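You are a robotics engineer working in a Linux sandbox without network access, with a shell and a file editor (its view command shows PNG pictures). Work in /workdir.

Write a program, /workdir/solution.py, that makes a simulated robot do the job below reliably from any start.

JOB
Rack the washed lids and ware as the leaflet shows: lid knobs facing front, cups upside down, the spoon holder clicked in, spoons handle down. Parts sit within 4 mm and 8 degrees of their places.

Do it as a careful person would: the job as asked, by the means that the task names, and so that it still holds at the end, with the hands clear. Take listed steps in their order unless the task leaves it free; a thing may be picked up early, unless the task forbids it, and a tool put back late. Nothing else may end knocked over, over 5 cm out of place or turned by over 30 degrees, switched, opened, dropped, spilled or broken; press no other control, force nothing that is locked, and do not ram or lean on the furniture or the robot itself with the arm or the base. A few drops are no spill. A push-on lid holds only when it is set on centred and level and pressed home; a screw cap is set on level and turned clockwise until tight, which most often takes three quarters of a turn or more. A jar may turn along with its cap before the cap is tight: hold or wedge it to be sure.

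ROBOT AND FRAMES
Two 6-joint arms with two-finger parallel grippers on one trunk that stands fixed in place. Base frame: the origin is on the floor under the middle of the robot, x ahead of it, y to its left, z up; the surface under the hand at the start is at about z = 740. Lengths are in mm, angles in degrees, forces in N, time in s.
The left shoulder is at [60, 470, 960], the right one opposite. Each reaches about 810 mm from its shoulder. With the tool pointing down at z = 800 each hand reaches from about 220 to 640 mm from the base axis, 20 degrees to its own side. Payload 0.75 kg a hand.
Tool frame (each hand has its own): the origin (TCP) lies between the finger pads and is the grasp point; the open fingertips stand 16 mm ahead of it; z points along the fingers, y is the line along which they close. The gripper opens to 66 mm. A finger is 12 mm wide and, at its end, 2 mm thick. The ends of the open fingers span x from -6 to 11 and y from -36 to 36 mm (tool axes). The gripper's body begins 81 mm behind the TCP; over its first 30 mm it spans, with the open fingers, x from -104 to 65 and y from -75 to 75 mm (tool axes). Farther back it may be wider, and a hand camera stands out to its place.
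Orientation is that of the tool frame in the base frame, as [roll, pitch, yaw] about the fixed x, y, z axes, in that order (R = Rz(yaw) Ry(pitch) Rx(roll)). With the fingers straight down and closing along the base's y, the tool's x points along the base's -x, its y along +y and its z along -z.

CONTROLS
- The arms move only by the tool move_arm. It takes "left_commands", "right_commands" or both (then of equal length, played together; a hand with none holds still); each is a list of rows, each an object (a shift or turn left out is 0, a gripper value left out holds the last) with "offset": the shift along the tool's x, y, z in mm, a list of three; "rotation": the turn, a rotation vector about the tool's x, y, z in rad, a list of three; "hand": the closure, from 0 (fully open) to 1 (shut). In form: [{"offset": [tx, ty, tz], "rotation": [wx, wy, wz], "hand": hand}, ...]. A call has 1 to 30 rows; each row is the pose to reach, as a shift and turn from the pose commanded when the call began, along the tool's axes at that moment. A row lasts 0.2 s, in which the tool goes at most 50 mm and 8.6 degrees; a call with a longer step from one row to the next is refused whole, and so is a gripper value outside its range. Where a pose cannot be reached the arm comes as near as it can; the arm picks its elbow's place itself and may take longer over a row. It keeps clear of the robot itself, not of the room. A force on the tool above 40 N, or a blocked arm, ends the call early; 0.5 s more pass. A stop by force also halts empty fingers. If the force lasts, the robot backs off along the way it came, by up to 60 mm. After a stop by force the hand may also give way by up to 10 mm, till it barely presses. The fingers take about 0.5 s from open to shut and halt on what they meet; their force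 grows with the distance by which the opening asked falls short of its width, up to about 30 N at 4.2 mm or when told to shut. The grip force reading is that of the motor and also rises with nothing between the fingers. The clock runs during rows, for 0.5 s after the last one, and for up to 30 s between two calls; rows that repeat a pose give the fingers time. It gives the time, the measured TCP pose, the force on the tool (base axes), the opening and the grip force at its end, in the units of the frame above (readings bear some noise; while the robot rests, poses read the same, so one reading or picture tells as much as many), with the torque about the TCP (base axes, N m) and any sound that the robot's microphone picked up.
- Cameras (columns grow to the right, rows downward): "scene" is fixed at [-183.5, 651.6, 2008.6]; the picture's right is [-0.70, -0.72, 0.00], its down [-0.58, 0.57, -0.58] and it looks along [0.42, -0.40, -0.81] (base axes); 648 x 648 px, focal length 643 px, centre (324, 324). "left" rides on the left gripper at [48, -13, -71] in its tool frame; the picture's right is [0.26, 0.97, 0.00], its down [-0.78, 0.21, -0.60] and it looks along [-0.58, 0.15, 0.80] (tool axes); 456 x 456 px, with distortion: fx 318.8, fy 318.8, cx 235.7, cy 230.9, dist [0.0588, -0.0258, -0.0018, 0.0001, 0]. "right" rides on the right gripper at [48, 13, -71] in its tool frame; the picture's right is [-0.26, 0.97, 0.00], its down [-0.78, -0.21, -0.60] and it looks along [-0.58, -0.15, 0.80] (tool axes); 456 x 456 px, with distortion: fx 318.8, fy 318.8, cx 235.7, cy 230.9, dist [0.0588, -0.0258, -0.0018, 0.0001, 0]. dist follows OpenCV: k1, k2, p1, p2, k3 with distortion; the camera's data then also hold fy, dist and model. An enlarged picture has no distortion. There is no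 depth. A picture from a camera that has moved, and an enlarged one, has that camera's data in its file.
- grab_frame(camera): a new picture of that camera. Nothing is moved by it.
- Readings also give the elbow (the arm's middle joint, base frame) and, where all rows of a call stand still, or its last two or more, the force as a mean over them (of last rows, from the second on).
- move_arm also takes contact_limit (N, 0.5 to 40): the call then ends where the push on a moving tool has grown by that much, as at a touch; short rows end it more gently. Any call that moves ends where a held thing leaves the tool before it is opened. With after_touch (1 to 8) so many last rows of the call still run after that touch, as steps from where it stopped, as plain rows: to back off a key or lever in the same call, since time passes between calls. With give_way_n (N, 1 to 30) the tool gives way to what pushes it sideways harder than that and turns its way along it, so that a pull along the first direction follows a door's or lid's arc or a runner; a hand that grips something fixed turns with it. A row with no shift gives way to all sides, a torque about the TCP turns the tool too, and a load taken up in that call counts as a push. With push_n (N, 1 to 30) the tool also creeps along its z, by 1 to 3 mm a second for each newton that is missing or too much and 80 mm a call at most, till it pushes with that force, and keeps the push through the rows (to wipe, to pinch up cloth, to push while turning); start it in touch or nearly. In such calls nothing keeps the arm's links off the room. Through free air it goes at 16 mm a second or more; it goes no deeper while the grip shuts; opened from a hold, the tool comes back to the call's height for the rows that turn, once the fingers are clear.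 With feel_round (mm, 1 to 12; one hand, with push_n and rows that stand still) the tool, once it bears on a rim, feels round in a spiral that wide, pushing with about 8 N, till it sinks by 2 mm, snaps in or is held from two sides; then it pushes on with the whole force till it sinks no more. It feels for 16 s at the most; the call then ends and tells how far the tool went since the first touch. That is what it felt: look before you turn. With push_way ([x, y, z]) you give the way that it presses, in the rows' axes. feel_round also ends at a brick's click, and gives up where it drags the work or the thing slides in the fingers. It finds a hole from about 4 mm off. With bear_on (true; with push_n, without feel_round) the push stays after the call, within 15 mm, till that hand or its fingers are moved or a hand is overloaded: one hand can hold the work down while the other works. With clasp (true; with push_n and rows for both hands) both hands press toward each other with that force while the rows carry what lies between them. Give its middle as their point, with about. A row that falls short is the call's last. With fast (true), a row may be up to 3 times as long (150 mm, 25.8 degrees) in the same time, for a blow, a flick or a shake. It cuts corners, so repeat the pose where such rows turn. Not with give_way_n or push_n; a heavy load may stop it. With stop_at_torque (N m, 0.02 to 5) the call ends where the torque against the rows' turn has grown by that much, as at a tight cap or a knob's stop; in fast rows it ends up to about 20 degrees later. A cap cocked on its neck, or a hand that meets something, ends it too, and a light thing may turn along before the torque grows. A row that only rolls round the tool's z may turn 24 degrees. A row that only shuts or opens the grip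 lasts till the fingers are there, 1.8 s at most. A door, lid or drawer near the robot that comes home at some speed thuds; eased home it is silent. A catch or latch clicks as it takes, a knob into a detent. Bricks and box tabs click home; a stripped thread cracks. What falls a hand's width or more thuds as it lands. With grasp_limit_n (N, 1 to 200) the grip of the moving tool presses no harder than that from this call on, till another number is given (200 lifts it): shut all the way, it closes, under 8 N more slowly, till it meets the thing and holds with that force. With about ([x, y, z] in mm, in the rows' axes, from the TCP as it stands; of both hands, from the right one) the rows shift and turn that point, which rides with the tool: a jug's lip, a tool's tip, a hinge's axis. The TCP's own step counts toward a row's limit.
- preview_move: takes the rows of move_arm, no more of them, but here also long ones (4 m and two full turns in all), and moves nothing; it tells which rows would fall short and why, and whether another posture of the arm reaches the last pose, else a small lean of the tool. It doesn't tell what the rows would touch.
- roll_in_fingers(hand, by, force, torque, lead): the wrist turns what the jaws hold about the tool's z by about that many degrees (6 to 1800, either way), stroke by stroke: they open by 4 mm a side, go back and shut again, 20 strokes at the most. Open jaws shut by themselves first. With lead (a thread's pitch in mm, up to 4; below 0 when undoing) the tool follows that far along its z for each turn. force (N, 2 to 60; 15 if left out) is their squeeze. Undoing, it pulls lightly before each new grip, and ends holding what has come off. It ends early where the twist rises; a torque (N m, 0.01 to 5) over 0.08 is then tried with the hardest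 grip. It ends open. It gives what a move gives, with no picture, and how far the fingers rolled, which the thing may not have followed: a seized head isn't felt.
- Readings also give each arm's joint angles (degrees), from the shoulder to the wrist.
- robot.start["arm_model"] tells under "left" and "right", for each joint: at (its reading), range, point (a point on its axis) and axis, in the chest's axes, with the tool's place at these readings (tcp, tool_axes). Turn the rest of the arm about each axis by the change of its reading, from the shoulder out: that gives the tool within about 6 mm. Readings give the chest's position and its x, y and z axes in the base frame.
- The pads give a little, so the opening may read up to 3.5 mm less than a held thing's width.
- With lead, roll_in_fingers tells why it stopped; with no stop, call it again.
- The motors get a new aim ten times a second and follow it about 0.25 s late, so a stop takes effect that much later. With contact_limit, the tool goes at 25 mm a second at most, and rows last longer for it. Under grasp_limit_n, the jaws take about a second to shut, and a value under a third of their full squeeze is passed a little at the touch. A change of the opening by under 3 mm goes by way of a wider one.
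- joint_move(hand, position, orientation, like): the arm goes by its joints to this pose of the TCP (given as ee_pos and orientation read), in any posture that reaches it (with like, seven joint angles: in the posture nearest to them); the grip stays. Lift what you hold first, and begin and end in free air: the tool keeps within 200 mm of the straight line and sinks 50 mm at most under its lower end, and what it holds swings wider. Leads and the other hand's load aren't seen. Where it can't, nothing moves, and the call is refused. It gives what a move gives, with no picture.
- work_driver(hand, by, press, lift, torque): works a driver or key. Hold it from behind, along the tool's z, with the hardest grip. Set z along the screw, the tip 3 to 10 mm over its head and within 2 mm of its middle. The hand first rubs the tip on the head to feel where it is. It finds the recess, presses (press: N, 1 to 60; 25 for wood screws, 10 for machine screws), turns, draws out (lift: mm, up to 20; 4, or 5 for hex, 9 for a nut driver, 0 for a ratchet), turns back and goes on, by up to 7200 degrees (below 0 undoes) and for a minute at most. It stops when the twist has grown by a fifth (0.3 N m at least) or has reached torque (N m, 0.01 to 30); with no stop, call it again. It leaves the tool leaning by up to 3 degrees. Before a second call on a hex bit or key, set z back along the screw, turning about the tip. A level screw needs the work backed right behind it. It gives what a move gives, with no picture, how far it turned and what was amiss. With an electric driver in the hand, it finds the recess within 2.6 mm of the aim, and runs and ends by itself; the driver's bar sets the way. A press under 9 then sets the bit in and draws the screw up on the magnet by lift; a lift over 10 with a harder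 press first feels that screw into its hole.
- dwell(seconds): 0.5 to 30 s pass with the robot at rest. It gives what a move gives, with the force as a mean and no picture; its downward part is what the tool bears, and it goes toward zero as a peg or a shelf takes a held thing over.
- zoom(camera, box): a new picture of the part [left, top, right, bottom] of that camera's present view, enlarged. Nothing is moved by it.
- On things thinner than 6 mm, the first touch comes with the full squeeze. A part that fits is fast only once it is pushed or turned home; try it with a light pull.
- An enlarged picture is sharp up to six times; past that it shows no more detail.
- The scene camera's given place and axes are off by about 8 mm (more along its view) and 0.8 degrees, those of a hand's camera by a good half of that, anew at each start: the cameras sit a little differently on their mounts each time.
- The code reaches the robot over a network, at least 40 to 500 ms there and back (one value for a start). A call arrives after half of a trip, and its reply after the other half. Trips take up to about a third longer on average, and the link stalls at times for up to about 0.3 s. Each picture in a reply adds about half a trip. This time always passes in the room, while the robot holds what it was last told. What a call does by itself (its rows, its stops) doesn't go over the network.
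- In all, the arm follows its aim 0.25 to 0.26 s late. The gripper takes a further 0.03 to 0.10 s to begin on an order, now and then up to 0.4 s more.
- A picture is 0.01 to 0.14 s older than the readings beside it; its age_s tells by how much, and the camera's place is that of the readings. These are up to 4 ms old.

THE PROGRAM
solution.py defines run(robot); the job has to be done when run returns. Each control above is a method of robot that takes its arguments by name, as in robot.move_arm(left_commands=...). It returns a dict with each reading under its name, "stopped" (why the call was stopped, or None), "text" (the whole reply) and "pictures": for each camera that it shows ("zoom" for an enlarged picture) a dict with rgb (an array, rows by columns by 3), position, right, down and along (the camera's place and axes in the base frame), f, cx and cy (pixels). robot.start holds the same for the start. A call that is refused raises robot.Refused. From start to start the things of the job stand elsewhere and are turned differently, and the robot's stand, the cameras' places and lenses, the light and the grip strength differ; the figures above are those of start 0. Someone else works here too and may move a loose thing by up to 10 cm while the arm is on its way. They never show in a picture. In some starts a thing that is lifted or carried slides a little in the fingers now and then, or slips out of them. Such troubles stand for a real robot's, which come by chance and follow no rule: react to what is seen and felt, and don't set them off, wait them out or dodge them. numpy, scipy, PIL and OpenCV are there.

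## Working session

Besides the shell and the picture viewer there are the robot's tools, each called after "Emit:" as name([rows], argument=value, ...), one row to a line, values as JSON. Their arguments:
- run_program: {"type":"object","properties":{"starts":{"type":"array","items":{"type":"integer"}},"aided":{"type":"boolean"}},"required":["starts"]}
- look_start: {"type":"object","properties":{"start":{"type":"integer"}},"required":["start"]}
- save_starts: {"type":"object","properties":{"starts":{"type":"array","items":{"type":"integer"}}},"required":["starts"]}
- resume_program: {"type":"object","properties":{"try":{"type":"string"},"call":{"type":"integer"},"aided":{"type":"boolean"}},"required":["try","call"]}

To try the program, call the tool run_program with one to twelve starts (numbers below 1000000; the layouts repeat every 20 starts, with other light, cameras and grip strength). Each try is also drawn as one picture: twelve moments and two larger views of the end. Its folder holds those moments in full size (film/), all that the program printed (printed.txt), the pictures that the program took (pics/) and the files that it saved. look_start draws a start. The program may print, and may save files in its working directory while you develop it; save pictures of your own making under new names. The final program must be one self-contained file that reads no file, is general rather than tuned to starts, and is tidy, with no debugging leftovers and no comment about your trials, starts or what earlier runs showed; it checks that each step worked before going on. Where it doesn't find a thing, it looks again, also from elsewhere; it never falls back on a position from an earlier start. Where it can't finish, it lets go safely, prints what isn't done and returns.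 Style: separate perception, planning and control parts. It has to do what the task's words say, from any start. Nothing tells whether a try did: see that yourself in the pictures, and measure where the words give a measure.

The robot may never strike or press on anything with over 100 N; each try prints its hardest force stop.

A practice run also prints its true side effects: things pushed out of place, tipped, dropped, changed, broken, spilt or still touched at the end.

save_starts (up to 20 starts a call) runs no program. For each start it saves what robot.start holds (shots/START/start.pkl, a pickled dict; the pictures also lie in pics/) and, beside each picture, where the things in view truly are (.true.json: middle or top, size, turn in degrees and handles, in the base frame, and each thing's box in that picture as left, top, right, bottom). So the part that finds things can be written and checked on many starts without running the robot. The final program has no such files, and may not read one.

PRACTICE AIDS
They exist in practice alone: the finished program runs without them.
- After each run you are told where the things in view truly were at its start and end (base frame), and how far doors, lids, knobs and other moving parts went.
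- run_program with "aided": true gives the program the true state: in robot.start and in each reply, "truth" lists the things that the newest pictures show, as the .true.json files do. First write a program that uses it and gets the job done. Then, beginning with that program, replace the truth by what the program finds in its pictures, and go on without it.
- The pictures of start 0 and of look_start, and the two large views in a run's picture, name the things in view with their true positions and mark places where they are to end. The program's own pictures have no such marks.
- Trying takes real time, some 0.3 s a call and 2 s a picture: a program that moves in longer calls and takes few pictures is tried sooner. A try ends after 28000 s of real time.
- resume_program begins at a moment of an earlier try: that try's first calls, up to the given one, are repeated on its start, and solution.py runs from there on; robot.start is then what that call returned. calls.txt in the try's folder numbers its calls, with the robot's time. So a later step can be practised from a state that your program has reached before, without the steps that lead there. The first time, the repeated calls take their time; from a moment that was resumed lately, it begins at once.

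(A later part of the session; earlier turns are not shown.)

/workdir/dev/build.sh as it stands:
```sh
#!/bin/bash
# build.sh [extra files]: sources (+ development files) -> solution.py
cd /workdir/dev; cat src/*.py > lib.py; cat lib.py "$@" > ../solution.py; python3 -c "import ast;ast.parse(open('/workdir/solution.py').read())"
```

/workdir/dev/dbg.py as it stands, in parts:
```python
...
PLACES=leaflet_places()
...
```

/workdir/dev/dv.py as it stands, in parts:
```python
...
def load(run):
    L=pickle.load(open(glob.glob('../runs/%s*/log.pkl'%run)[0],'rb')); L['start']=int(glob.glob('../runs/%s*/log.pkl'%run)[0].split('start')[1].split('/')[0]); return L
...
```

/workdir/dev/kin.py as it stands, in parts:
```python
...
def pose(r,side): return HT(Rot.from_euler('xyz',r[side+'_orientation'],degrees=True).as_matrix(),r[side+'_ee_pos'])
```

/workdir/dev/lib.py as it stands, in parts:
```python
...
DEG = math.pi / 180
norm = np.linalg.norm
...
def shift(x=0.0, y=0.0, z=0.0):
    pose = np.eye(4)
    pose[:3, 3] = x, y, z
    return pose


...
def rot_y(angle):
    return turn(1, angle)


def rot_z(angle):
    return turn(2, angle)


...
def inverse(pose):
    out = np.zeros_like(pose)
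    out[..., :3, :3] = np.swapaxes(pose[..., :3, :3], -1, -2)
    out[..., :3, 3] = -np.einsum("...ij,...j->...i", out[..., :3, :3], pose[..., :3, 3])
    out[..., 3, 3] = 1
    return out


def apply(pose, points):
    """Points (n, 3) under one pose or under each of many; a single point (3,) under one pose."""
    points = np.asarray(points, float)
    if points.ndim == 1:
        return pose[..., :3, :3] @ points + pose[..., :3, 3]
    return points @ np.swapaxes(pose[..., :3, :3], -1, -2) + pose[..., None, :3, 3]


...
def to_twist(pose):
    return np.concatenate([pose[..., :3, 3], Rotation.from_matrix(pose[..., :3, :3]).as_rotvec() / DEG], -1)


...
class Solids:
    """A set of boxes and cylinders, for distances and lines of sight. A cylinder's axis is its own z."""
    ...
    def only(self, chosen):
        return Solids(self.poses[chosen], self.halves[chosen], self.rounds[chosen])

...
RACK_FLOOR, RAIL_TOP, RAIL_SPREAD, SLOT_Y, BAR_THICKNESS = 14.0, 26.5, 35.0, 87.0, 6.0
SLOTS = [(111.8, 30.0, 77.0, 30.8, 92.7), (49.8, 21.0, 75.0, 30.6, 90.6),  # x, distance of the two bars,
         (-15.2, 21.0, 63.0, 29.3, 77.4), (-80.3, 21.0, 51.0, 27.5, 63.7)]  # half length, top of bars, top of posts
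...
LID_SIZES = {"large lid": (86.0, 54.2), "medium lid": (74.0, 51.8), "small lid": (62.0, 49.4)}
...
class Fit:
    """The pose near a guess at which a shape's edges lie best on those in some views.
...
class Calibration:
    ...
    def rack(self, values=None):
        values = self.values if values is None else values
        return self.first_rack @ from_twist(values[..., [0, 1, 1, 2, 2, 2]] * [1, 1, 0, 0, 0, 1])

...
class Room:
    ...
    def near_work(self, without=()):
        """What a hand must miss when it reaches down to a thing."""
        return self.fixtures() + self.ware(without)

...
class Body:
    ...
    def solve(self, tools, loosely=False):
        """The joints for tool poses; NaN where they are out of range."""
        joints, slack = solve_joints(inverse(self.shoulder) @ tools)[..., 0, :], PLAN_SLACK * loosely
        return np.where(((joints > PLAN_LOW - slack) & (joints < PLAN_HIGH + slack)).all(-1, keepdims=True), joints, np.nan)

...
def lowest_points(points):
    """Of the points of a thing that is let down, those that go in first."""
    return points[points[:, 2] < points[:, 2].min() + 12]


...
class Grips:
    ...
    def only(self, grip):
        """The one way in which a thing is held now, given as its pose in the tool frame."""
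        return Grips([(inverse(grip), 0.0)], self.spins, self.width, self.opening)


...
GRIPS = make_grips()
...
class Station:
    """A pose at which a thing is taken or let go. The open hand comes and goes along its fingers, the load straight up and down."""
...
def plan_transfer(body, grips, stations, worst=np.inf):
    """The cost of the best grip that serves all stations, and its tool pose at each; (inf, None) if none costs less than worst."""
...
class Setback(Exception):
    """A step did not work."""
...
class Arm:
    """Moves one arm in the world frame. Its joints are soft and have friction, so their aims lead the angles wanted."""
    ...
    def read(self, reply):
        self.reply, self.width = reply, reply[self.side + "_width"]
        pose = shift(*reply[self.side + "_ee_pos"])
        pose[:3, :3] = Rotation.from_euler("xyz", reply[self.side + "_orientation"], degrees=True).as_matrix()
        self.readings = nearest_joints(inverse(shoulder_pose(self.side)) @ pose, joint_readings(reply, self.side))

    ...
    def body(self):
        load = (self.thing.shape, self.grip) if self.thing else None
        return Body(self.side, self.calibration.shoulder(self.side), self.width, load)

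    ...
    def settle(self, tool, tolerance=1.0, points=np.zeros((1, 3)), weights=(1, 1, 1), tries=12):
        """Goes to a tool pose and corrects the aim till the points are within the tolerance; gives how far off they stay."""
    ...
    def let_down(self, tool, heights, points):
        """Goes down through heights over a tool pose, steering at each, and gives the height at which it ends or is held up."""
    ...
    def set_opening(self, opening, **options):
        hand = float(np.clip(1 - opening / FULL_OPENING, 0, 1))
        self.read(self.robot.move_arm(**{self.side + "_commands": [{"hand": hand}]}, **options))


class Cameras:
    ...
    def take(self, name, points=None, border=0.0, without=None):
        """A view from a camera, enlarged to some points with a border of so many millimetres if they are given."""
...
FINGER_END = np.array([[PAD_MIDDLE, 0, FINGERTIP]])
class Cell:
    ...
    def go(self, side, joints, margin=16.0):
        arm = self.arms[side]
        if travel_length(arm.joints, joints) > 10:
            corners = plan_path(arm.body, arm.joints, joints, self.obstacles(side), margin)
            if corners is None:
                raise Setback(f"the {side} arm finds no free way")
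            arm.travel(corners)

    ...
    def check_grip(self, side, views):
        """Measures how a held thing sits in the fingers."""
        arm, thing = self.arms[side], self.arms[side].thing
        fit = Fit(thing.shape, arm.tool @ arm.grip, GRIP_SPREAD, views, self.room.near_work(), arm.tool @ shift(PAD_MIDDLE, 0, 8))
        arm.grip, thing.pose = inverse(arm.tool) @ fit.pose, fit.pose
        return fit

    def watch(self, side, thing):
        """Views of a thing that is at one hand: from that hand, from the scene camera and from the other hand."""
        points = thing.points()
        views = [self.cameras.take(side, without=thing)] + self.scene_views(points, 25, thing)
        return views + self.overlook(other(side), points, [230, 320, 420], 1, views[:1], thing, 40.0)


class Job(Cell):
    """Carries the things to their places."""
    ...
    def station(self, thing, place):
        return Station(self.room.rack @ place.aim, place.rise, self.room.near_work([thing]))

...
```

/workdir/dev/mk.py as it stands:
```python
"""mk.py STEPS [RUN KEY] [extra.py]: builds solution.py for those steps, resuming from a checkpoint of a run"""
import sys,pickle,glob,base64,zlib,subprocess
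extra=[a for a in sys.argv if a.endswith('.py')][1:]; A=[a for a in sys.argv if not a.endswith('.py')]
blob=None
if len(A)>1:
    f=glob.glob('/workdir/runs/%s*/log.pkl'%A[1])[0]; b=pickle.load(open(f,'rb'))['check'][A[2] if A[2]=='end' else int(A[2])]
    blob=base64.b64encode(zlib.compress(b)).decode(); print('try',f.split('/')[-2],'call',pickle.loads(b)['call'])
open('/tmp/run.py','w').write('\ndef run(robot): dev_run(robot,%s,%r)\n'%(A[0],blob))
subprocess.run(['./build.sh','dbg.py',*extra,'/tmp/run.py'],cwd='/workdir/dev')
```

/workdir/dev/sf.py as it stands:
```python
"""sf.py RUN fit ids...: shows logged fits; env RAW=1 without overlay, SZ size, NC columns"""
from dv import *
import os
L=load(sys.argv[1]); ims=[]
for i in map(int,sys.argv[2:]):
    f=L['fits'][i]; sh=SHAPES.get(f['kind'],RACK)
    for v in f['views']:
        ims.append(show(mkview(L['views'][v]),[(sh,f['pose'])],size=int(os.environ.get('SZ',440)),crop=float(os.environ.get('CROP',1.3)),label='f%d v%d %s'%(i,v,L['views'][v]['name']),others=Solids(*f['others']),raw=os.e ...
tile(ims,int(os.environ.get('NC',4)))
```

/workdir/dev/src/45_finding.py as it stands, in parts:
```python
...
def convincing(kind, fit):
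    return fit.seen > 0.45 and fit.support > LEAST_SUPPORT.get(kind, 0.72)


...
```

Emit:
resume_program(try="011_start3", call=78)

```text
start 3: the program ran to its end; ended at 297 s after 18 calls; force stops 0; side effects: none; picture: runs/018_start3/film.png
truly, at the start (base frame, mm): draining rack middle [520.0, -50.0, 786.0], turned -90.0 degrees; side plate middle [636.0, -369.0, 752.0], turned -90.0 degrees; large pot lid middle [638.0, 267.0, 771.0], turned -90.0 degrees; medium pot lid middle [450.0, 257.0, 770.0], turned -90.0 degrees; small pot lid middle [440.0, 425.0, 769.0], turned -90.0 degrees; tea tumbler middle [685.0, 405.0, 786.0], turned -90.0 degrees; tea tumbler middle [573.0, 531.0, 782.0], turned 102.0 degrees; tea tumbler middle [545.0, 395.0, 786.0], turned -90.0 degrees; chutney bowl middle [423.0, -568.0, 761.0], turned -176.0 degrees; chutney bowl middle [672.0, -652.0, 757.0], turned -111.0 degrees; dessert spoon middle [400.0, -356.0, 754.0], turned -90.0 degrees; dessert spoon middle [443.0, -356.0, 754.0], turned -90.0 degrees; dessert spoon middle [486.0, -356.0, 754.0], turned -90.0 degrees; dessert spoon middle [529.0, -356.0, 754.0], turned -90.0 degrees; spoon holder middle [640.0, -535.0, 777.0], turned 0.0 degrees; red tray middle [550.0, 335.0, 745.0], turned -90.0 degrees
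truly, at the end (base frame, mm): draining rack middle [520.0, -50.0, 786.0], turned -90.0 degrees; side plate middle [595.0, -335.0, 761.0], turned -96.0 degrees; large pot lid middle [638.0, 267.0, 771.0], turned -90.0 degrees; medium pot lid middle [450.0, 257.0, 770.0], turned -90.0 degrees; small pot lid middle [440.0, 425.0, 769.0], turned -90.0 degrees; tea tumbler middle [685.0, 405.0, 786.0], turned -90.0 degrees; tea tumbler middle [573.0, 531.0, 782.0], turned 102.0 degrees; tea tumbler middle [545.0, 395.0, 786.0], turned -90.0 degrees; chutney bowl middle [423.0, -568.0, 761.0], turned -176.0 degrees; chutney bowl middle [672.0, -652.0, 757.0], turned -111.0 degrees; dessert spoon middle [400.0, -356.0, 754.0], turned -90.0 degrees; dessert spoon middle [443.0, -356.0, 754.0], turned -90.0 degrees; dessert spoon middle [486.0, -356.0, 754.0], turned -90.0 degrees; dessert spoon middle [528.0, -356.0, 754.0], turned -92.0 degrees; spoon holder middle [640.0, -535.0, 777.0], turned 0.0 degrees; orange tray middle [550.0, -435.0, 747.0], turned -90.0 degrees
STEP 0 plate call 78
  fit#0 plate [0, 1] sup 0.97 [ 95 100] seen 1.5 tw [ 0.4  0.4 -0.5  0.2  0.6 -0. ]
  fit#1 plate [0, 1, 2] sup 0.96 [ 95 100  91] seen 1.8 tw [-0.1  0.1  0.  -0.   0.  -0. ]
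  settle [0.8 1.1 5.4] -> [ 0.5 -0.7  0.2] 5 calls
  shut: width 2.9 force 30.6 az -50 el 69 [ 25.  53.  64. -24.  58.  -4.]
  fit#2 plate [3, 4] sup 0.98 [97 98] seen 0.6 tw [ 0.9  0.7 -1.4  0.4  0.8  3. ]
  !! call 96 move_arm stopped in row 11 (right hand): the held thing left the tool; the commanded pose is now the measured one right joints allow a turn about the tool's z of: [180.0, -160.0] / stopped in row 11 (right hand): the held thing left the tool; the commanded pose is now the measured one
  old=getattr(cls,name); setattr(cls,name,lambda *a,**k:f(old,*a,**k))
                                                          ~^^^^^^^^^^^^
  File "solution.py", line 1783, in _
    j0=self.joints.copy(); old(self,path); SERVO.append(dict(call=CALLS[0],side=self.side,j0=j0,goal=path[-1],j1=self.joints.copy(),aim=self.aim+self.calibration.offsets(self.side),push=self.push.copy(),trim=self.trim.copy(),n=len(path),held=self.thing.kind if self.thing else None))
                           ~~~^^^^^^^^^^^
  File "solution.py", line 1337, in follow
    self.play(np.array(aims))
    ~~~~~~~~~^^^^^^^^^^^^^^^^
  File "solution.py", line 1324, in play
    raise Setback(f"the {self.side} arm was stopped: {self.reply['stopped'] or 'out of reach'}")
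<run_path>.Setback: the right arm was stopped: stopped in row 11 (right hand): the held thing left the tool; the commanded pose is now the measured one

cpu 3
```

View /workdir/runs/018_start3/film.png

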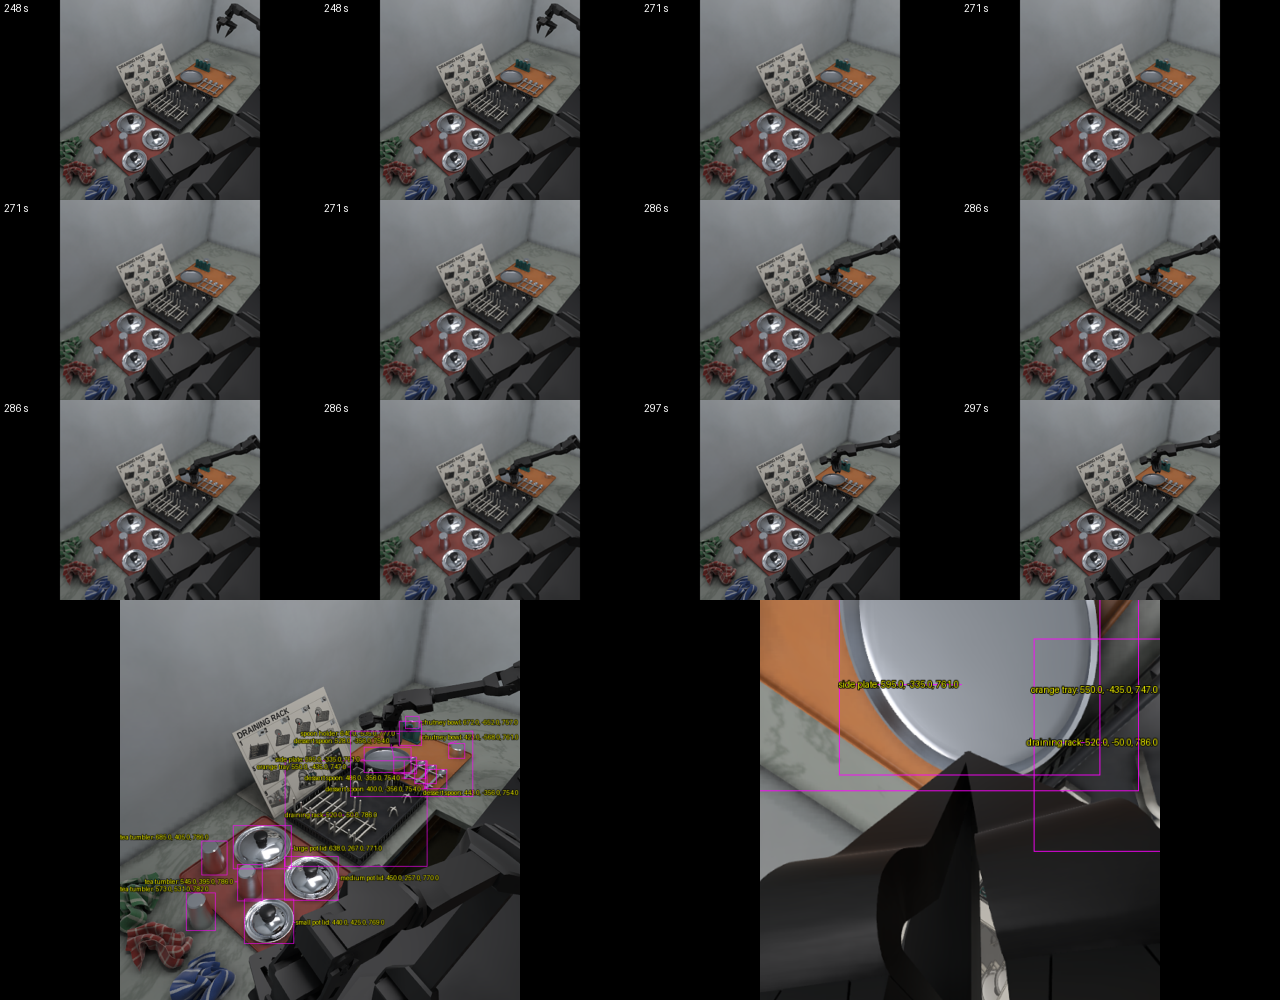

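```bash
cd /workdir/dev; python3 - <<'E'
import pickle
L=pickle.load(open('/workdir/runs/018_start3/log.pkl','rb'))
for m in L['moves'][-8:]: 
    r=m[3]; print(m[0],m[1],len(m[2].get('right_commands',[])),r.get('time'),r.get('right_ee_pos'),r.get('right_width'),r.get('right_gripper_force'),r.get('right_ft_force'),r.get('right_joint angles'))
print(L['moves'][-1][3]['text'][-500:])
E
ls ../runs/018_start3 ../runs/018_start3/film; CROP=3 python3 sf.py 018 2
```

```text
89 move_arm 1 289.1 [589.4, -305.5, 766.0] 15.6 0.0 [-3.1, -3.2, 4.0] [25.7, 53.5, 0.0, 64.7, -27.2, 62.3, -5.3]
90 move_arm 1 289.8 [589.2, -305.5, 765.8] 15.4 0.1 [11.8, 4.6, 5.2] [25.6, 53.5, 0.0, 64.8, -27.1, 62.2, -5.3]
91 move_arm 1 290.6 [589.0, -305.5, 765.5] 15.4 0.0 [13.4, 6.2, 5.8] [25.6, 53.5, 0.0, 64.9, -27.1, 62.1, -5.3]
92 move_arm 1 291.6 [588.7, -305.8, 765.2] 2.9 30.6 [-2.2, -3.4, 4.1] [25.6, 53.5, 0.0, 64.9, -27.0, 62.2, -6.0]
93 move_arm 6 293.4 [586.0, -304.0, 800.7] 2.9 31.3 [3.8, 1.7, -9.7] [25.8, 49.8, 0.0, 64.6, -25.6, 66.3, -7.5]
94 grab_frame 0 None None None None None None
95 zoom 0 None None None None None None
96 move_arm 30 297.1 [573.1, -287.3, 885.3] 0.0 21.9 [-6.7, -2.4, -1.9] [28.8, 41.7, 0.0, 63.7, -26.8, 74.9, -11.2]
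.0, -6.6, -134.4]
right_ft_force: [-6.7, -2.4, -1.9]
right_moment: [0.07, -0.29, 0.17]
right_width: 0.0
right_gripper_force: 21.9
right_joint angles: [28.8, 41.7, 0.0, 63.7, -26.8, 74.9, -11.2]
right_elbow: [274.1, -352.9, 1145.1]
right joints allow a turn about the tool's z of: [180.0, -160.0]
chest position: [-0.1, -0.1, 960.0]
chest axes: [[1.0, 0.0, 0.0], [0.0, 1.0, 0.0], [0.0, 0.0, 1.0]]
stopped in row 11 (right hand): the held thing left the tool; the commanded pose is now the measured one
../runs/018_start3:
calls.txt
film
film.png
log.pkl
pics
printed.txt
solution.py

../runs/018_start3/film:
00_248s.png
01_248s.png
02_271s.png
03_271s.png
04_271s.png
05_271s.png
06_286s.png
07_286s.png
08_286s.png
09_286s.png
10_297s.png
11_297s.png
```

Emit:
resume_program(try="011_start3", call=78)

```text
start 3: the program ran to its end; ended at 468 s after 134 calls; force stops 0; side effects: none; picture: runs/019_start3/film.png
truly, at the start (base frame, mm): draining rack middle [520.0, -50.0, 786.0], turned -90.0 degrees; side plate middle [636.0, -369.0, 752.0], turned -90.0 degrees; large pot lid middle [638.0, 267.0, 771.0], turned -90.0 degrees; medium pot lid middle [450.0, 257.0, 770.0], turned -90.0 degrees; small pot lid middle [440.0, 425.0, 769.0], turned -90.0 degrees; tea tumbler middle [685.0, 405.0, 786.0], turned -90.0 degrees; tea tumbler middle [573.0, 531.0, 782.0], turned 102.0 degrees; tea tumbler middle [545.0, 395.0, 786.0], turned -90.0 degrees; chutney bowl middle [423.0, -568.0, 761.0], turned -176.0 degrees; chutney bowl middle [672.0, -652.0, 757.0], turned -111.0 degrees; dessert spoon middle [400.0, -356.0, 754.0], turned -90.0 degrees; dessert spoon middle [443.0, -356.0, 754.0], turned -90.0 degrees; dessert spoon middle [486.0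, -356.0, 754.0], turned -90.0 degrees; dessert spoon middle [529.0, -356.0, 754.0], turned -90.0 degrees; spoon holder middle [640.0, -535.0, 777.0], turned 0.0 degrees; red tray middle [550.0, 335.0, 745.0], turned -90.0 degrees
truly, at the end (base frame, mm): draining rack middle [520.0, -50.0, 786.0], turned -90.0 degrees; side plate middle [637.0, 39.0, 847.0], turned 90.0 degrees; large pot lid middle [541.0, 38.0, 844.0], turned 91.0 degrees; medium pot lid middle [476.0, 38.0, 827.0], turned -90.0 degrees; small pot lid middle [440.0, 425.0, 769.0], turned -90.0 degrees; tea tumbler middle [685.0, 405.0, 786.0], turned -90.0 degrees; tea tumbler middle [573.0, 531.0, 782.0], turned 102.0 degrees; tea tumbler middle [545.0, 395.0, 786.0], turned -90.0 degrees; chutney bowl middle [423.0, -568.0, 761.0], turned -176.0 degrees; chutney bowl middle [672.0, -652.0, 757.0], turned -111.0 degrees; dessert spoon middle [400.0, -356.0, 754.0], turned -90.0 degrees; dessert spoon middle [443.0, -356.0, 754.0], turned -90.0 degrees; dessert spoon middle [486.0, -356.0, 754.0], turned -90.0 degrees; dessert spoon middle [529.0, -356.0, 754.0], turned -90.0 degrees; spoon holder middle [640.0, -535.0, 777.0], turned 0.0 degrees; red tray middle [550.0, 335.0, 745.0], turned -90.0 degrees
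 -1.5 0.3|4)
  fit#10 large lid [21, 22] sup 0.89 [91 86] seen 0.9 tw [-0.5 -0.1  0.5  0.1 -0.1  0.1]
  settle [-0.5 -2.2  3. ] -> [ 0.4 -0.  -0.2] 9 calls
  down 0:(-0.3 -1.1 1.0|4)
  fit#11 large lid [23, 24, 25] sup 0.89 [91 87] seen 1.5 tw [-0.5  0.1  2.6 -0.8  2.   1.1]
  RESULT slot 2 off [-4.8 -0.3  0.5] axis off [ 0.  -0.1 -2.2] x axis 
STEP 2 medium lid call 172
  fit#12 medium lid [26, 27] sup 0.83 [82 83] seen 2.0 tw [ 0.2 -0.4 -0.3  0.3  0.1 -0. ]
  fit#13 medium lid [26, 27, 28] sup 0.80 [65 82 94] seen 2.7 tw [-0.8  0.2  0.4  0.1 -0.1  0. ]
  settle [1.8 0.3 5.1] -> [-0.1  0.1  0.1] 1 calls
  shut: width 40.3 force 30.8 az 180 el 66 [-23.  47.  70.  -9.  84. -21.]
  fit#14 medium lid [29, 30] sup 0.87 [97 76] seen 1.2 tw [-0.7 -0.3 -1.1  0.2  0.3 -0. ]
  fit#15 medium lid [31, 32, 33] sup 0.86 [94 83 81] seen 1.9 tw [-0.4  0.4  0.7  0.3 -0.1 -0.1]
  settle [-1.5 -0.8 -0.5] -> [-0.2  0.7 -1.3] 1 calls
  down 41:(-0.5 0.6 -0.6|3) 32:(-0.4 -0.7 -1.2|5) 23:(-0.1 -0.5 -2.2|4) 14:(-0.1 0.5 -1.3|4) 5:(-0.3 -0.3 0.7|4)
  fit#16 medium lid [34, 35] sup 0.91 [97 84] seen 1.2 tw [-0.1 -0.1  0.8 -0.3 -0.5 -0.1]
  settle [ 0.2 -0.3  2.8] -> [ 0.7  0.1 -0.9] 1 calls
  down 0:(0.5 0.3 -0.1|5)
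  fit#17 medium lid [36, 37, 38] sup 0.75 [88 64 76] seen 2.2 tw [  0.6  -0.5   4.7   0.  -12.2  -0.1]
  RESULT slot 3 off [-6.9 -0.5  0.6] axis off [  1.3  -0.  -12.1] x axis 
STEP 3 small lid call 208
  fit#18 small lid [39, 40] sup 0.75 [81 68] seen 2.0 tw [-0.1 -0.2  0.2  0.4  0.3 -0. ]
  fit#19 small lid [39, 40] sup 0.77 [84 68] seen 2.0 tw [-0.1 -0.   0.   0.1  0.2 -0. ]
                                                         ~^^^^^^^^^^^^
  File "solution.py", line 1786, in _
    old(self,place); t=[t for t in self.room.things if t.place is place]
    ~~~^^^^^^^^^^^^
  File "solution.py", line 1704, in fill
    self.bring(thing, place)
    ~~~~~~~~~~^^^^^^^^^^^^^^
  File "solution.py", line 1689, in bring
    self.pick(thing, leg)
    ~~~~~~~~~^^^^^^^^^^^^
  File "solution.py", line 1628, in pick
    if not self.sight(thing, views):
           ~~~~~~~~~~^^^^^^^^^^^^^^
  File "solution.py", line 1583, in sight
    poses = find_things(thing.kind, 1, Chart(views, corner, (440, 440)), self.room.ware([thing])) + [fit.pose] * convincing(thing.kind, fit)
                                                                                                    ~~~~~~~~~~~^~~~~~~~~~~~~~~~~~~~~~~~~~~~~
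TypeError: can't multiply sequence by non-int of type 'numpy.bool'

cpu 15
```

```bash
cd /workdir/dev; head -22 ../runs/019_start3/printed.txt; SZ=460 NC=3 python3 sf.py 019 17 16 18
```

```text
STEP 0 plate call 78
  fit#0 plate [0, 1] sup 0.97 [ 95 100] seen 1.5 tw [ 0.5  0.4 -0.5  0.2  0.6 -0. ]
  fit#1 plate [0, 1, 2] sup 0.96 [ 95 100  93] seen 1.8 tw [-0. -0. -0. -0.  0. -0.]
  settle [-0.3  1.2  6. ] -> [-0.1 -0.2  0.3] 2 calls
  shut: width 2.9 force 31.0 az -51 el 70 [ 25.  53.  64. -23.  59.  -4.]
  fit#2 plate [3, 4] sup 0.95 [94 94] seen 0.6 tw [ 0.8  0.8 -0.5  0.2  0.   2.8]
  fit#3 plate [5, 6, 7] sup 0.85 [94 88 81] seen 2.0 tw [-0.   0.1  0.6  1.  -0.3  0.1]
  settle [-2.4 -2.3 -3.5] -> [-0.2 -0.  -0.5] 2 calls
  down 47:(-1.0 0.0 -3.4|4) 38:(0.0 0.9 -1.7|4) 30:(-0.4 -0.3 -1.4|4) 22:(0.4 -0.2 -0.6|5) 13:(1.0 -1.1 -0.0|4) 5:(-0.0 0.5 -0.2|5)
  fit#4 plate [8, 9] sup 0.86 [ 84 100] seen 0.9 tw [ 0.3 -0.2 -1.   0.2  0.4  0.4]
  settle [-0.8  1.   2. ] -> [-0.7 -0.1 -0.7] 1 calls
  down 0:(0.0 0.6 1.5|5)
  fit#5 plate [10, 11, 12] sup 0.85 [75 86 86] seen 1.6 tw [ 0.5 -0.7 -2.   0.4 -1.9 -1.2]
  RESULT slot 1 off [ 4.2  0.8 -0.3] axis off [0.  0.  1.9] x axis 
STEP 1 large lid call 118
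  fit#6 large lid [13, 14] sup 0.82 [74 86] seen 1.7 tw [ 0.7 -0.2  0.7  0.2  0.1 -0. ]
  fit#7 large lid [13, 14, 15] sup 0.85 [80 85 87] seen 2.4 tw [-0.8  0.7  0.7  0.1  0.1  0. ]
  settle [-1.9  0.5  2. ] -> [ 0.1  0.4 -0.4] 5 calls
  shut: width 40.3 force 30.9 az 16 el 78 [-21.  60.  43.   7.  68. 144.]
  fit#8 large lid [16, 17] sup 0.85 [94 75] seen 1.0 tw [ 0.  -0.   1.1 -0.3  0.2 -0.1]
  fit#9 large lid [18, 19, 20] sup 0.87 [91 89 80] seen 1.7 tw [-0.7  0.1  2.3 -5.9  0.5 -1.2]
  settle [-0.1  4.7 -1.7] -> [ 0.3 -0.5 -0.2] 3 calls
```

View /tmp/a.png

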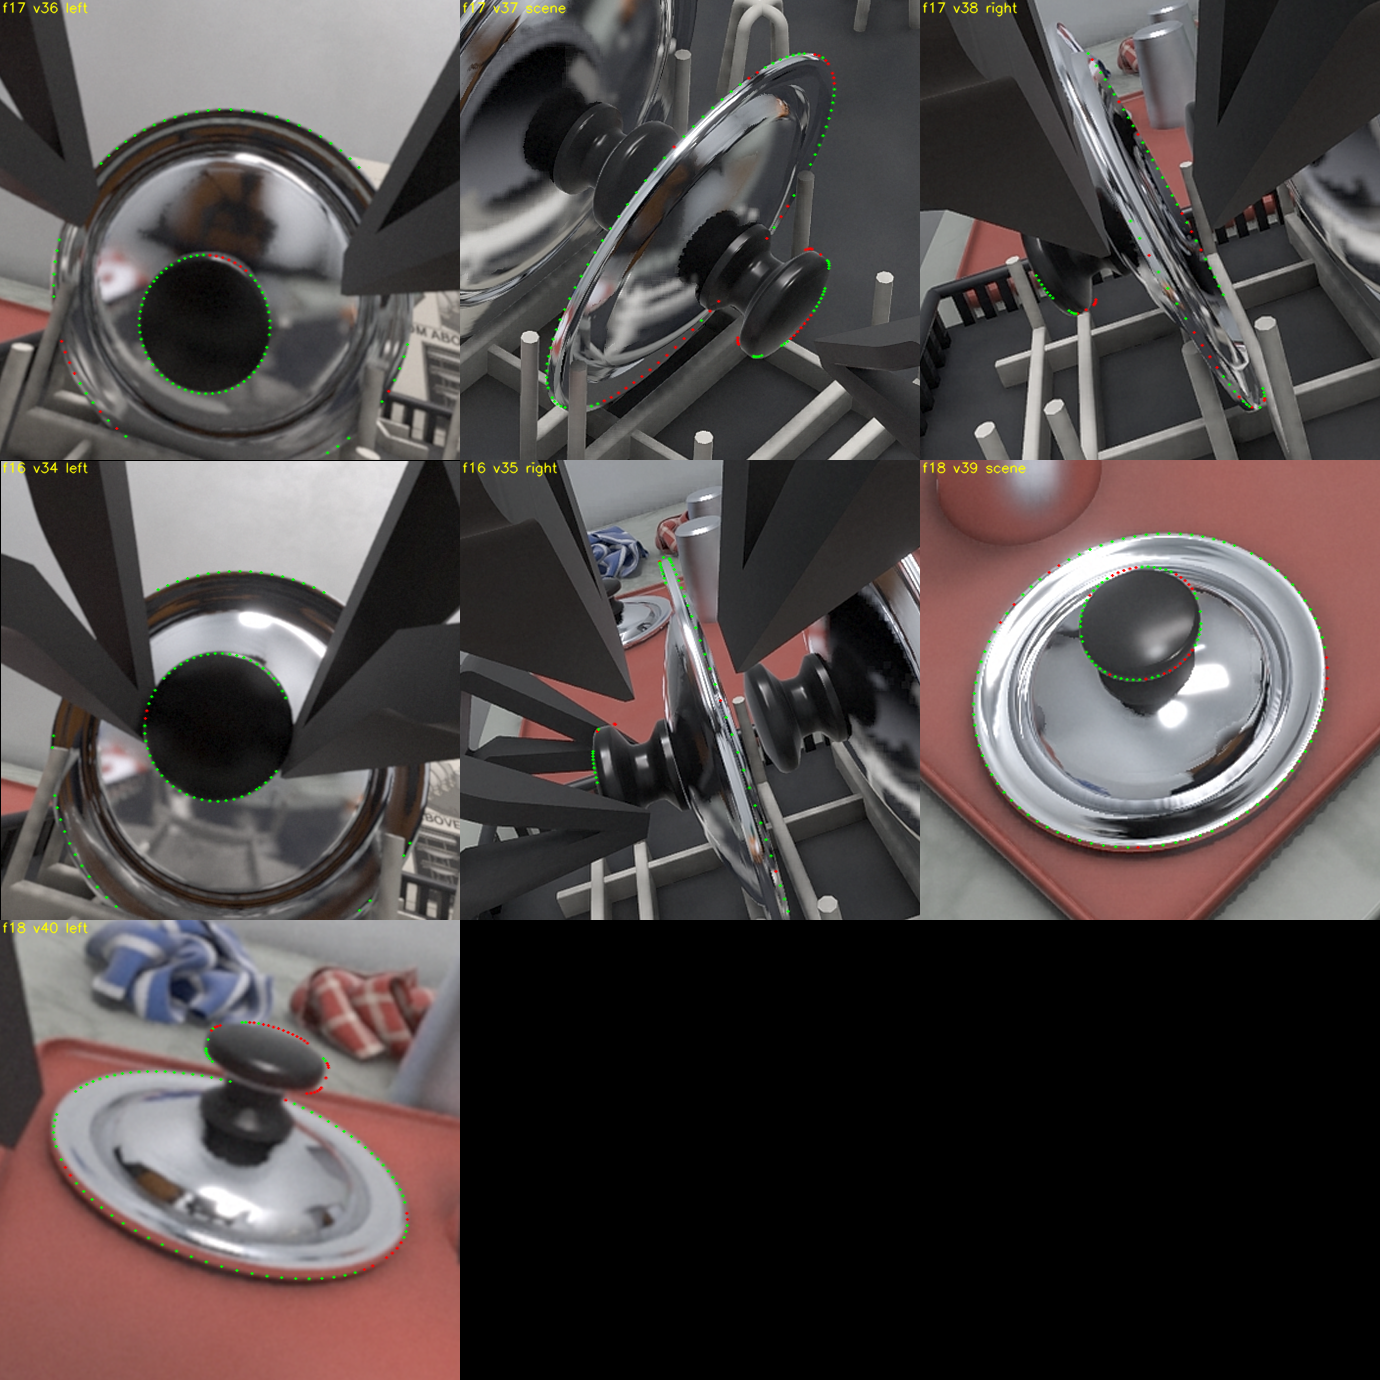

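```bash
cd /workdir/dev; head -3 ../runs/019_start3/calls.txt; tail -3 ../runs/019_start3/calls.txt; sed -i 's/    return fit.seen > 0.45 and fit.support > LEAST_SUPPORT.get(kind, 0.72)/    return bool(fit.seen > 0.45 and fit.support > LEAST_SUPPORT.get(kind, 0.72))/' src/45_finding.py; python3 mk.py "[3,4]" 019 3
```

```text
1 0.9 s joint_move
2 7.5 s move_arm
3 8.3 s joint_move
210 463.8 s zoom
211 468.1 s move_arm
212 468.1 s grab_frame
try 019_start3 call 208
```

Emit:
resume_program(try="019_start3", call=208)

```text
start 3: the program ran to its end; ended at 533 s after 47 calls; force stops 0; side effects: none; picture: runs/020_start3/film.png
truly, at the start (base frame, mm): draining rack middle [520.0, -50.0, 786.0], turned -90.0 degrees; side plate middle [636.0, -369.0, 752.0], turned -90.0 degrees; large pot lid middle [638.0, 267.0, 771.0], turned -90.0 degrees; medium pot lid middle [450.0, 257.0, 770.0], turned -90.0 degrees; small pot lid middle [440.0, 425.0, 769.0], turned -90.0 degrees; tea tumbler middle [685.0, 405.0, 786.0], turned -90.0 degrees; tea tumbler middle [573.0, 531.0, 782.0], turned 102.0 degrees; tea tumbler middle [545.0, 395.0, 786.0], turned -90.0 degrees; chutney bowl middle [423.0, -568.0, 761.0], turned -176.0 degrees; chutney bowl middle [672.0, -652.0, 757.0], turned -111.0 degrees; dessert spoon middle [400.0, -356.0, 754.0], turned -90.0 degrees; dessert spoon middle [443.0, -356.0, 754.0], turned -90.0 degrees; dessert spoon middle [486.0, -356.0, 754.0], turned -90.0 degrees; dessert spoon middle [529.0, -356.0, 754.0], turned -90.0 degrees; spoon holder middle [640.0, -535.0, 777.0], turned 0.0 degrees; red tray middle [550.0, 335.0, 745.0], turned -90.0 degrees
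truly, at the end (base frame, mm): draining rack middle [520.0, -50.0, 786.0], turned -90.0 degrees; side plate middle [637.0, 39.0, 846.0], turned 89.0 degrees; large pot lid middle [530.0, 44.0, 836.0], turned 86.0 degrees; medium pot lid middle [476.0, 38.0, 827.0], turned -90.0 degrees; small pot lid middle [412.0, 38.0, 812.0], turned -90.0 degrees; tea tumbler middle [685.0, 405.0, 786.0], turned -90.0 degrees; tea tumbler middle [573.0, 531.0, 782.0], turned 102.0 degrees; tea tumbler middle [545.0, 395.0, 786.0], turned -90.0 degrees; chutney bowl middle [423.0, -568.0, 761.0], turned -176.0 degrees; chutney bowl middle [672.0, -652.0, 757.0], turned -111.0 degrees; dessert spoon middle [400.0, -356.0, 754.0], turned -90.0 degrees; dessert spoon middle [443.0, -356.0, 754.0], turned -90.0 degrees; dessert spoon middle [486.0, -356.0, 754.0], turned -90.0 degrees; dessert spoon middle [529.0, -356.0, 754.0], turned -90.0 degrees; spoon holder middle [640.0, -535.0, 777.0], turned 0.0 degrees; orange tray middle [550.0, -435.0, 747.0], turned -90.0 degrees
STEP 3 small lid call 208
  fit#0 small lid [0, 1] sup 0.77 [80 73] seen 2.0 tw [ 0.  -0.2  0.1  0.4  0.3 -0. ]
  fit#1 small lid [0, 1] sup 0.78 [83 72] seen 2.0 tw [-0.1  0.   0.   0.1  0.2 -0. ]
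  fit#2 small lid [0, 1, 2] sup 0.80 [75 72 94] seen 2.8 tw [-0.5  0.3  0.  -0.  -0.2 -0. ]
  settle [ 2.7 -0.7  4.8] -> [-0.3 -0.5 -0.7] 3 calls
  shut: width 39.8 force 31.1 az -173 el 65 [ -4.  38.  89.  -5.  77. -10.]
  fit#3 small lid [3, 4] sup 0.91 [95 86] seen 1.4 tw [-1.  -0.2 -0.8  0.  -0.4 -0.2]
  fit#4 small lid [5, 6, 7] sup 0.81 [90 75 80] seen 2.1 tw [-0.2  0.2  0.6  0.4  0.3  0.1]
  settle [-2.2 -0.5 -1.7] -> [-0.4  0.1  0.3] 3 calls
  down 37:(-0.3 -1.2 0.5|4) 29:(-0.3 -0.9 1.8|4) 21:(0.6 0.2 -0.7|5) 13:(0.3 0.7 -0.1|4) 5:(0.7 0.3 0.5|4)
  fit#5 small lid [8, 9] sup 0.93 [97 86] seen 1.1 tw [-0.2  0.1  0.9 -0.  -0.8 -0.1]
  settle [1.1 0.3 3. ] -> [ 0.5  0.1 -0.1] 2 calls
  down 0:(0.6 -0.5 0.9|4)
  fit#6 small lid [10, 11, 12] sup 0.72 [75 72 66] seen 2.3 tw [ -0.3  -0.4   5.5  -0.1 -14.9   0. ]
  RESULT slot 4 off [-7.7 -0.4 -0.3] axis off [  1.9   0.1 -14.7] x axis 
STEP 4 holder call 249
  fit#7 holder [13, 14] sup 0.69 [51 87] seen 2.0 tw [ 1.   0.  -0.5  0.1  0.2  0. ]
  fit#8 holder [13, 14] sup 0.69 [58 78] seen 2.0 tw [-0.1  0.2 -0.2  0.2  0.2 -0. ]
  fit#9 holder [13, 14] sup 0.51 [41 59] seen 2.0 tw [-0.2  0.1 -0.1  0.1  0.2 -0. ]
  fit#10 holder [13, 14] sup 0.51 [44 58] seen 2.0 tw [-0.1  0.2  0.   0.1  0.1 -0. ]
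last):
  File "solution.py", line 1776, in dev_run
    CHECK[i]=snapshot(job); print('STEP',i,PLACES[i].kind,'call',CALLS[0]); job.fill(PLACES[i])
                                                                            ~~~~~~~~^^^^^^^^^^^
  File "solution.py", line 1716, in <lambda>
    old=getattr(cls,name); setattr(cls,name,lambda *a,**k:f(old,*a,**k))
                                                          ~^^^^^^^^^^^^
  File "solution.py", line 1786, in _
    old(self,place); t=[t for t in self.room.things if t.place is place]
    ~~~^^^^^^^^^^^^
  File "solution.py", line 1704, in fill
    self.bring(thing, place)
    ~~~~~~~~~~^^^^^^^^^^^^^^
  File "solution.py", line 1689, in bring
    self.pick(thing, leg)
    ~~~~~~~~~^^^^^^^^^^^^
  File "solution.py", line 1629, in pick
    raise Setback(f"the {thing.kind} is not in sight")
<run_path>.Setback: the holder is not in sight

cpu 9
```

```bash
cd /workdir/dev; SZ=460 NC=4 CROP=2.2 python3 sf.py 020 4 6 7
```

```text
(no output)
```

View /tmp/a.png

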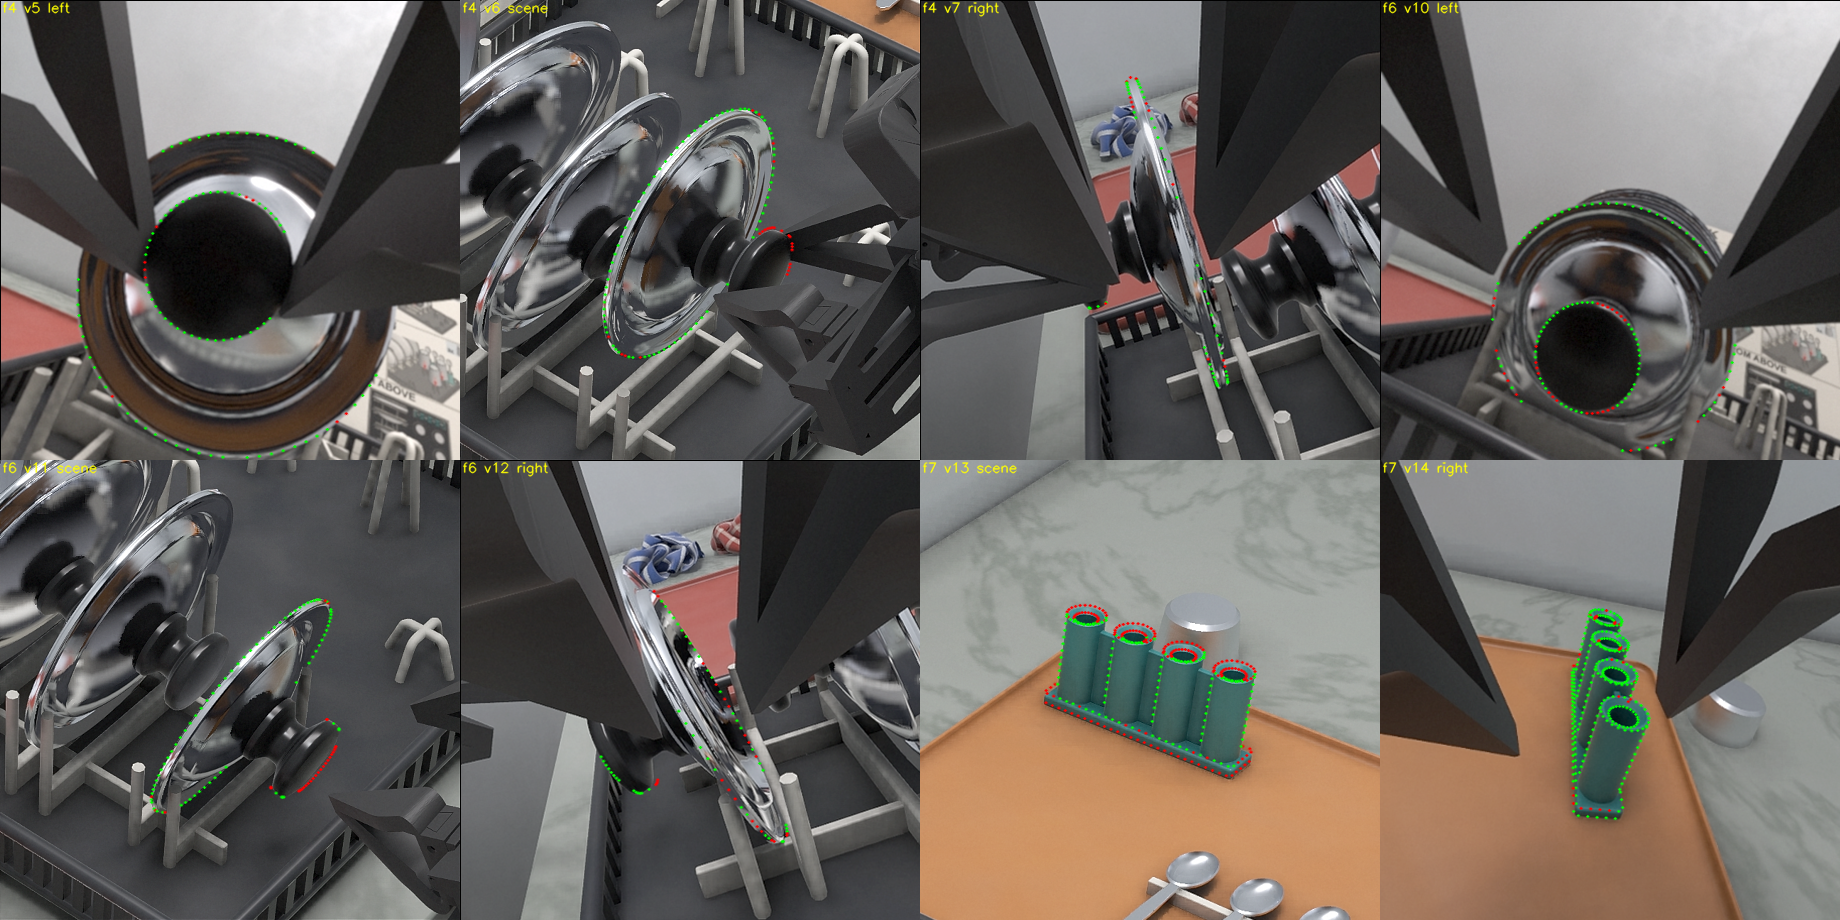

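```bash
cd /workdir/dev; cat > p8.py <<'E'
TRIALS=[(4.5,0,0.3,'fast'),(4.5,0,0.3,'slow'),(0,0,0.3,'fast'),(3,2,0.3,'slow'),(5.5,0,1.5,'slow'),(4.5,-2,0.5,'slow')]
def put(self,side,station):
    arm,thing=self.arms[side],self.arms[side].thing; G=GRIPS[thing.kind]
    place=[p for p in PLACES if p.kind==thing.kind][0]; R=SLOTS_R=LID_SIZES[thing.kind][0]; H=26.5+math.sqrt(R*R-33**2)
    nominal=self.room.rack@shift(z=H-place.pose[2,3])@place.pose
    _,tools=plan_transfer(arm.body,G.only(arm.grip),[Station(nominal,station.rise,station.obstacles)])
    goal=tools[0]@arm.grip
    self.go(side,arm.body.solve(shift(z=station.rise)@tools[0])); thing.pose=arm.tool@arm.grip
    self.check_grip(side,self.watch(side,thing)); tool=goal@inverse(arm.grip)
    points=apply(inverse(tool),lowest_points(apply(goal,thing.shape.balls[:,:3])))
    arm.settle(shift(z=station.rise)@tool,1.0,points,(1,1,.3))
    arm.let_down(tool,np.linspace(station.rise,5,6)[1:],points)
    QUIET[0]=True
    def views(): return [self.cameras.take(side,without=thing),self.cameras.take('scene',thing.points(),25,thing)]
    def say(tag,P):
        Q=inverse(self.room.rack)@P; n=Q[:3,2]; t=-math.asin(n[2]); c=Q[:3,3]+3.5*n
        x=[s for s in SLOTS if abs(s[0]-c[0])<25][0][0]
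        print('   %s: centre fwd %.1f side %.1f up %.1f lean %.1f yaw %.1f base fwd %.1f post fwd %.1f'%(tag,x-c[0],c[1]-SLOT_Y,c[2]-H,t/DEG,n[1]/DEG,x-c[0]-t*(H-26.5),x-c[0]-t*15.3))
    for b,lean,h,mode in TRIALS:
        print('TRIAL',b,lean,h,mode)
        self.check_grip(side,views())
        K=self.room.rack@shift(place.pose[0,3]-3.5,SLOT_Y,26.5); M=K@shift(-b)@rot_y(-lean)@inverse(K)
        tool=M@goal@inverse(arm.grip)
        pts=apply(inverse(tool),M[:3,3]+goal[None,:3,3]@M[:3,:3].T)
        arm.settle(shift(z=3)@tool,1.0,pts,(1,1,.3),4); arm.settle(shift(z=h)@tool,.7,pts,(1,1,1),4)
        self.check_grip(side,views()); say('held',thing.pose)
        if mode=='slow': arm.read(arm.robot.move_arm(**{side+'_commands':[{'hand':1-w/66} for w in np.r_[np.linspace(36,42,13),46,50]]}))
        held=arm.tool; thing.held=False; arm.thing=None; arm.set_opening(G.opening)
        def look(tag):
            f=Fit(thing.shape,thing.pose,[2.5,2.5,3,6,6,1],views(),self.room.near_work([thing]),pivot=thing.pose); thing.pose=f.pose; say(tag+' %.2f'%f.support,f.pose)
        look('open'); arm.robot.dwell(seconds=20); look('20s')
        _,tools=plan_transfer(arm.body,G.only(arm.grip),[Station(thing.pose,1,Solids())])
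        k=np.argmin([norm(to_twist(inverse(held)@thing.pose@s@inverse(arm.grip))[3:]) for s in rot_z(np.arange(360))]); thing.pose=thing.pose@rot_z(k)
        t=thing.pose@inverse(arm.grip); arm.settle(t,1,FINGER_END,tries=4); arm.set_opening(0); arm.thing=thing; thing.held=True; arm.grip=inverse(arm.tool)@thing.pose
        k=np.argmin([norm(to_twist(inverse(thing.pose)@goal@s)[3:]) for s in rot_z(np.arange(360))]); goal=goal@rot_z(k)
        arm.settle(shift(z=5)@goal@inverse(arm.grip),1.5,tries=2)
    raise Setback('done')
Job.put=put
Arm.settle=Arm.settle.__closure__[[type(c.cell_contents).__name__=='function' and c.cell_contents.__name__=='settle' for c in Arm.settle.__closure__].index(True)].cell_contents
E
python3 mk.py "[3]" 019 3 p8.py
```

```text
try 019_start3 call 208
```

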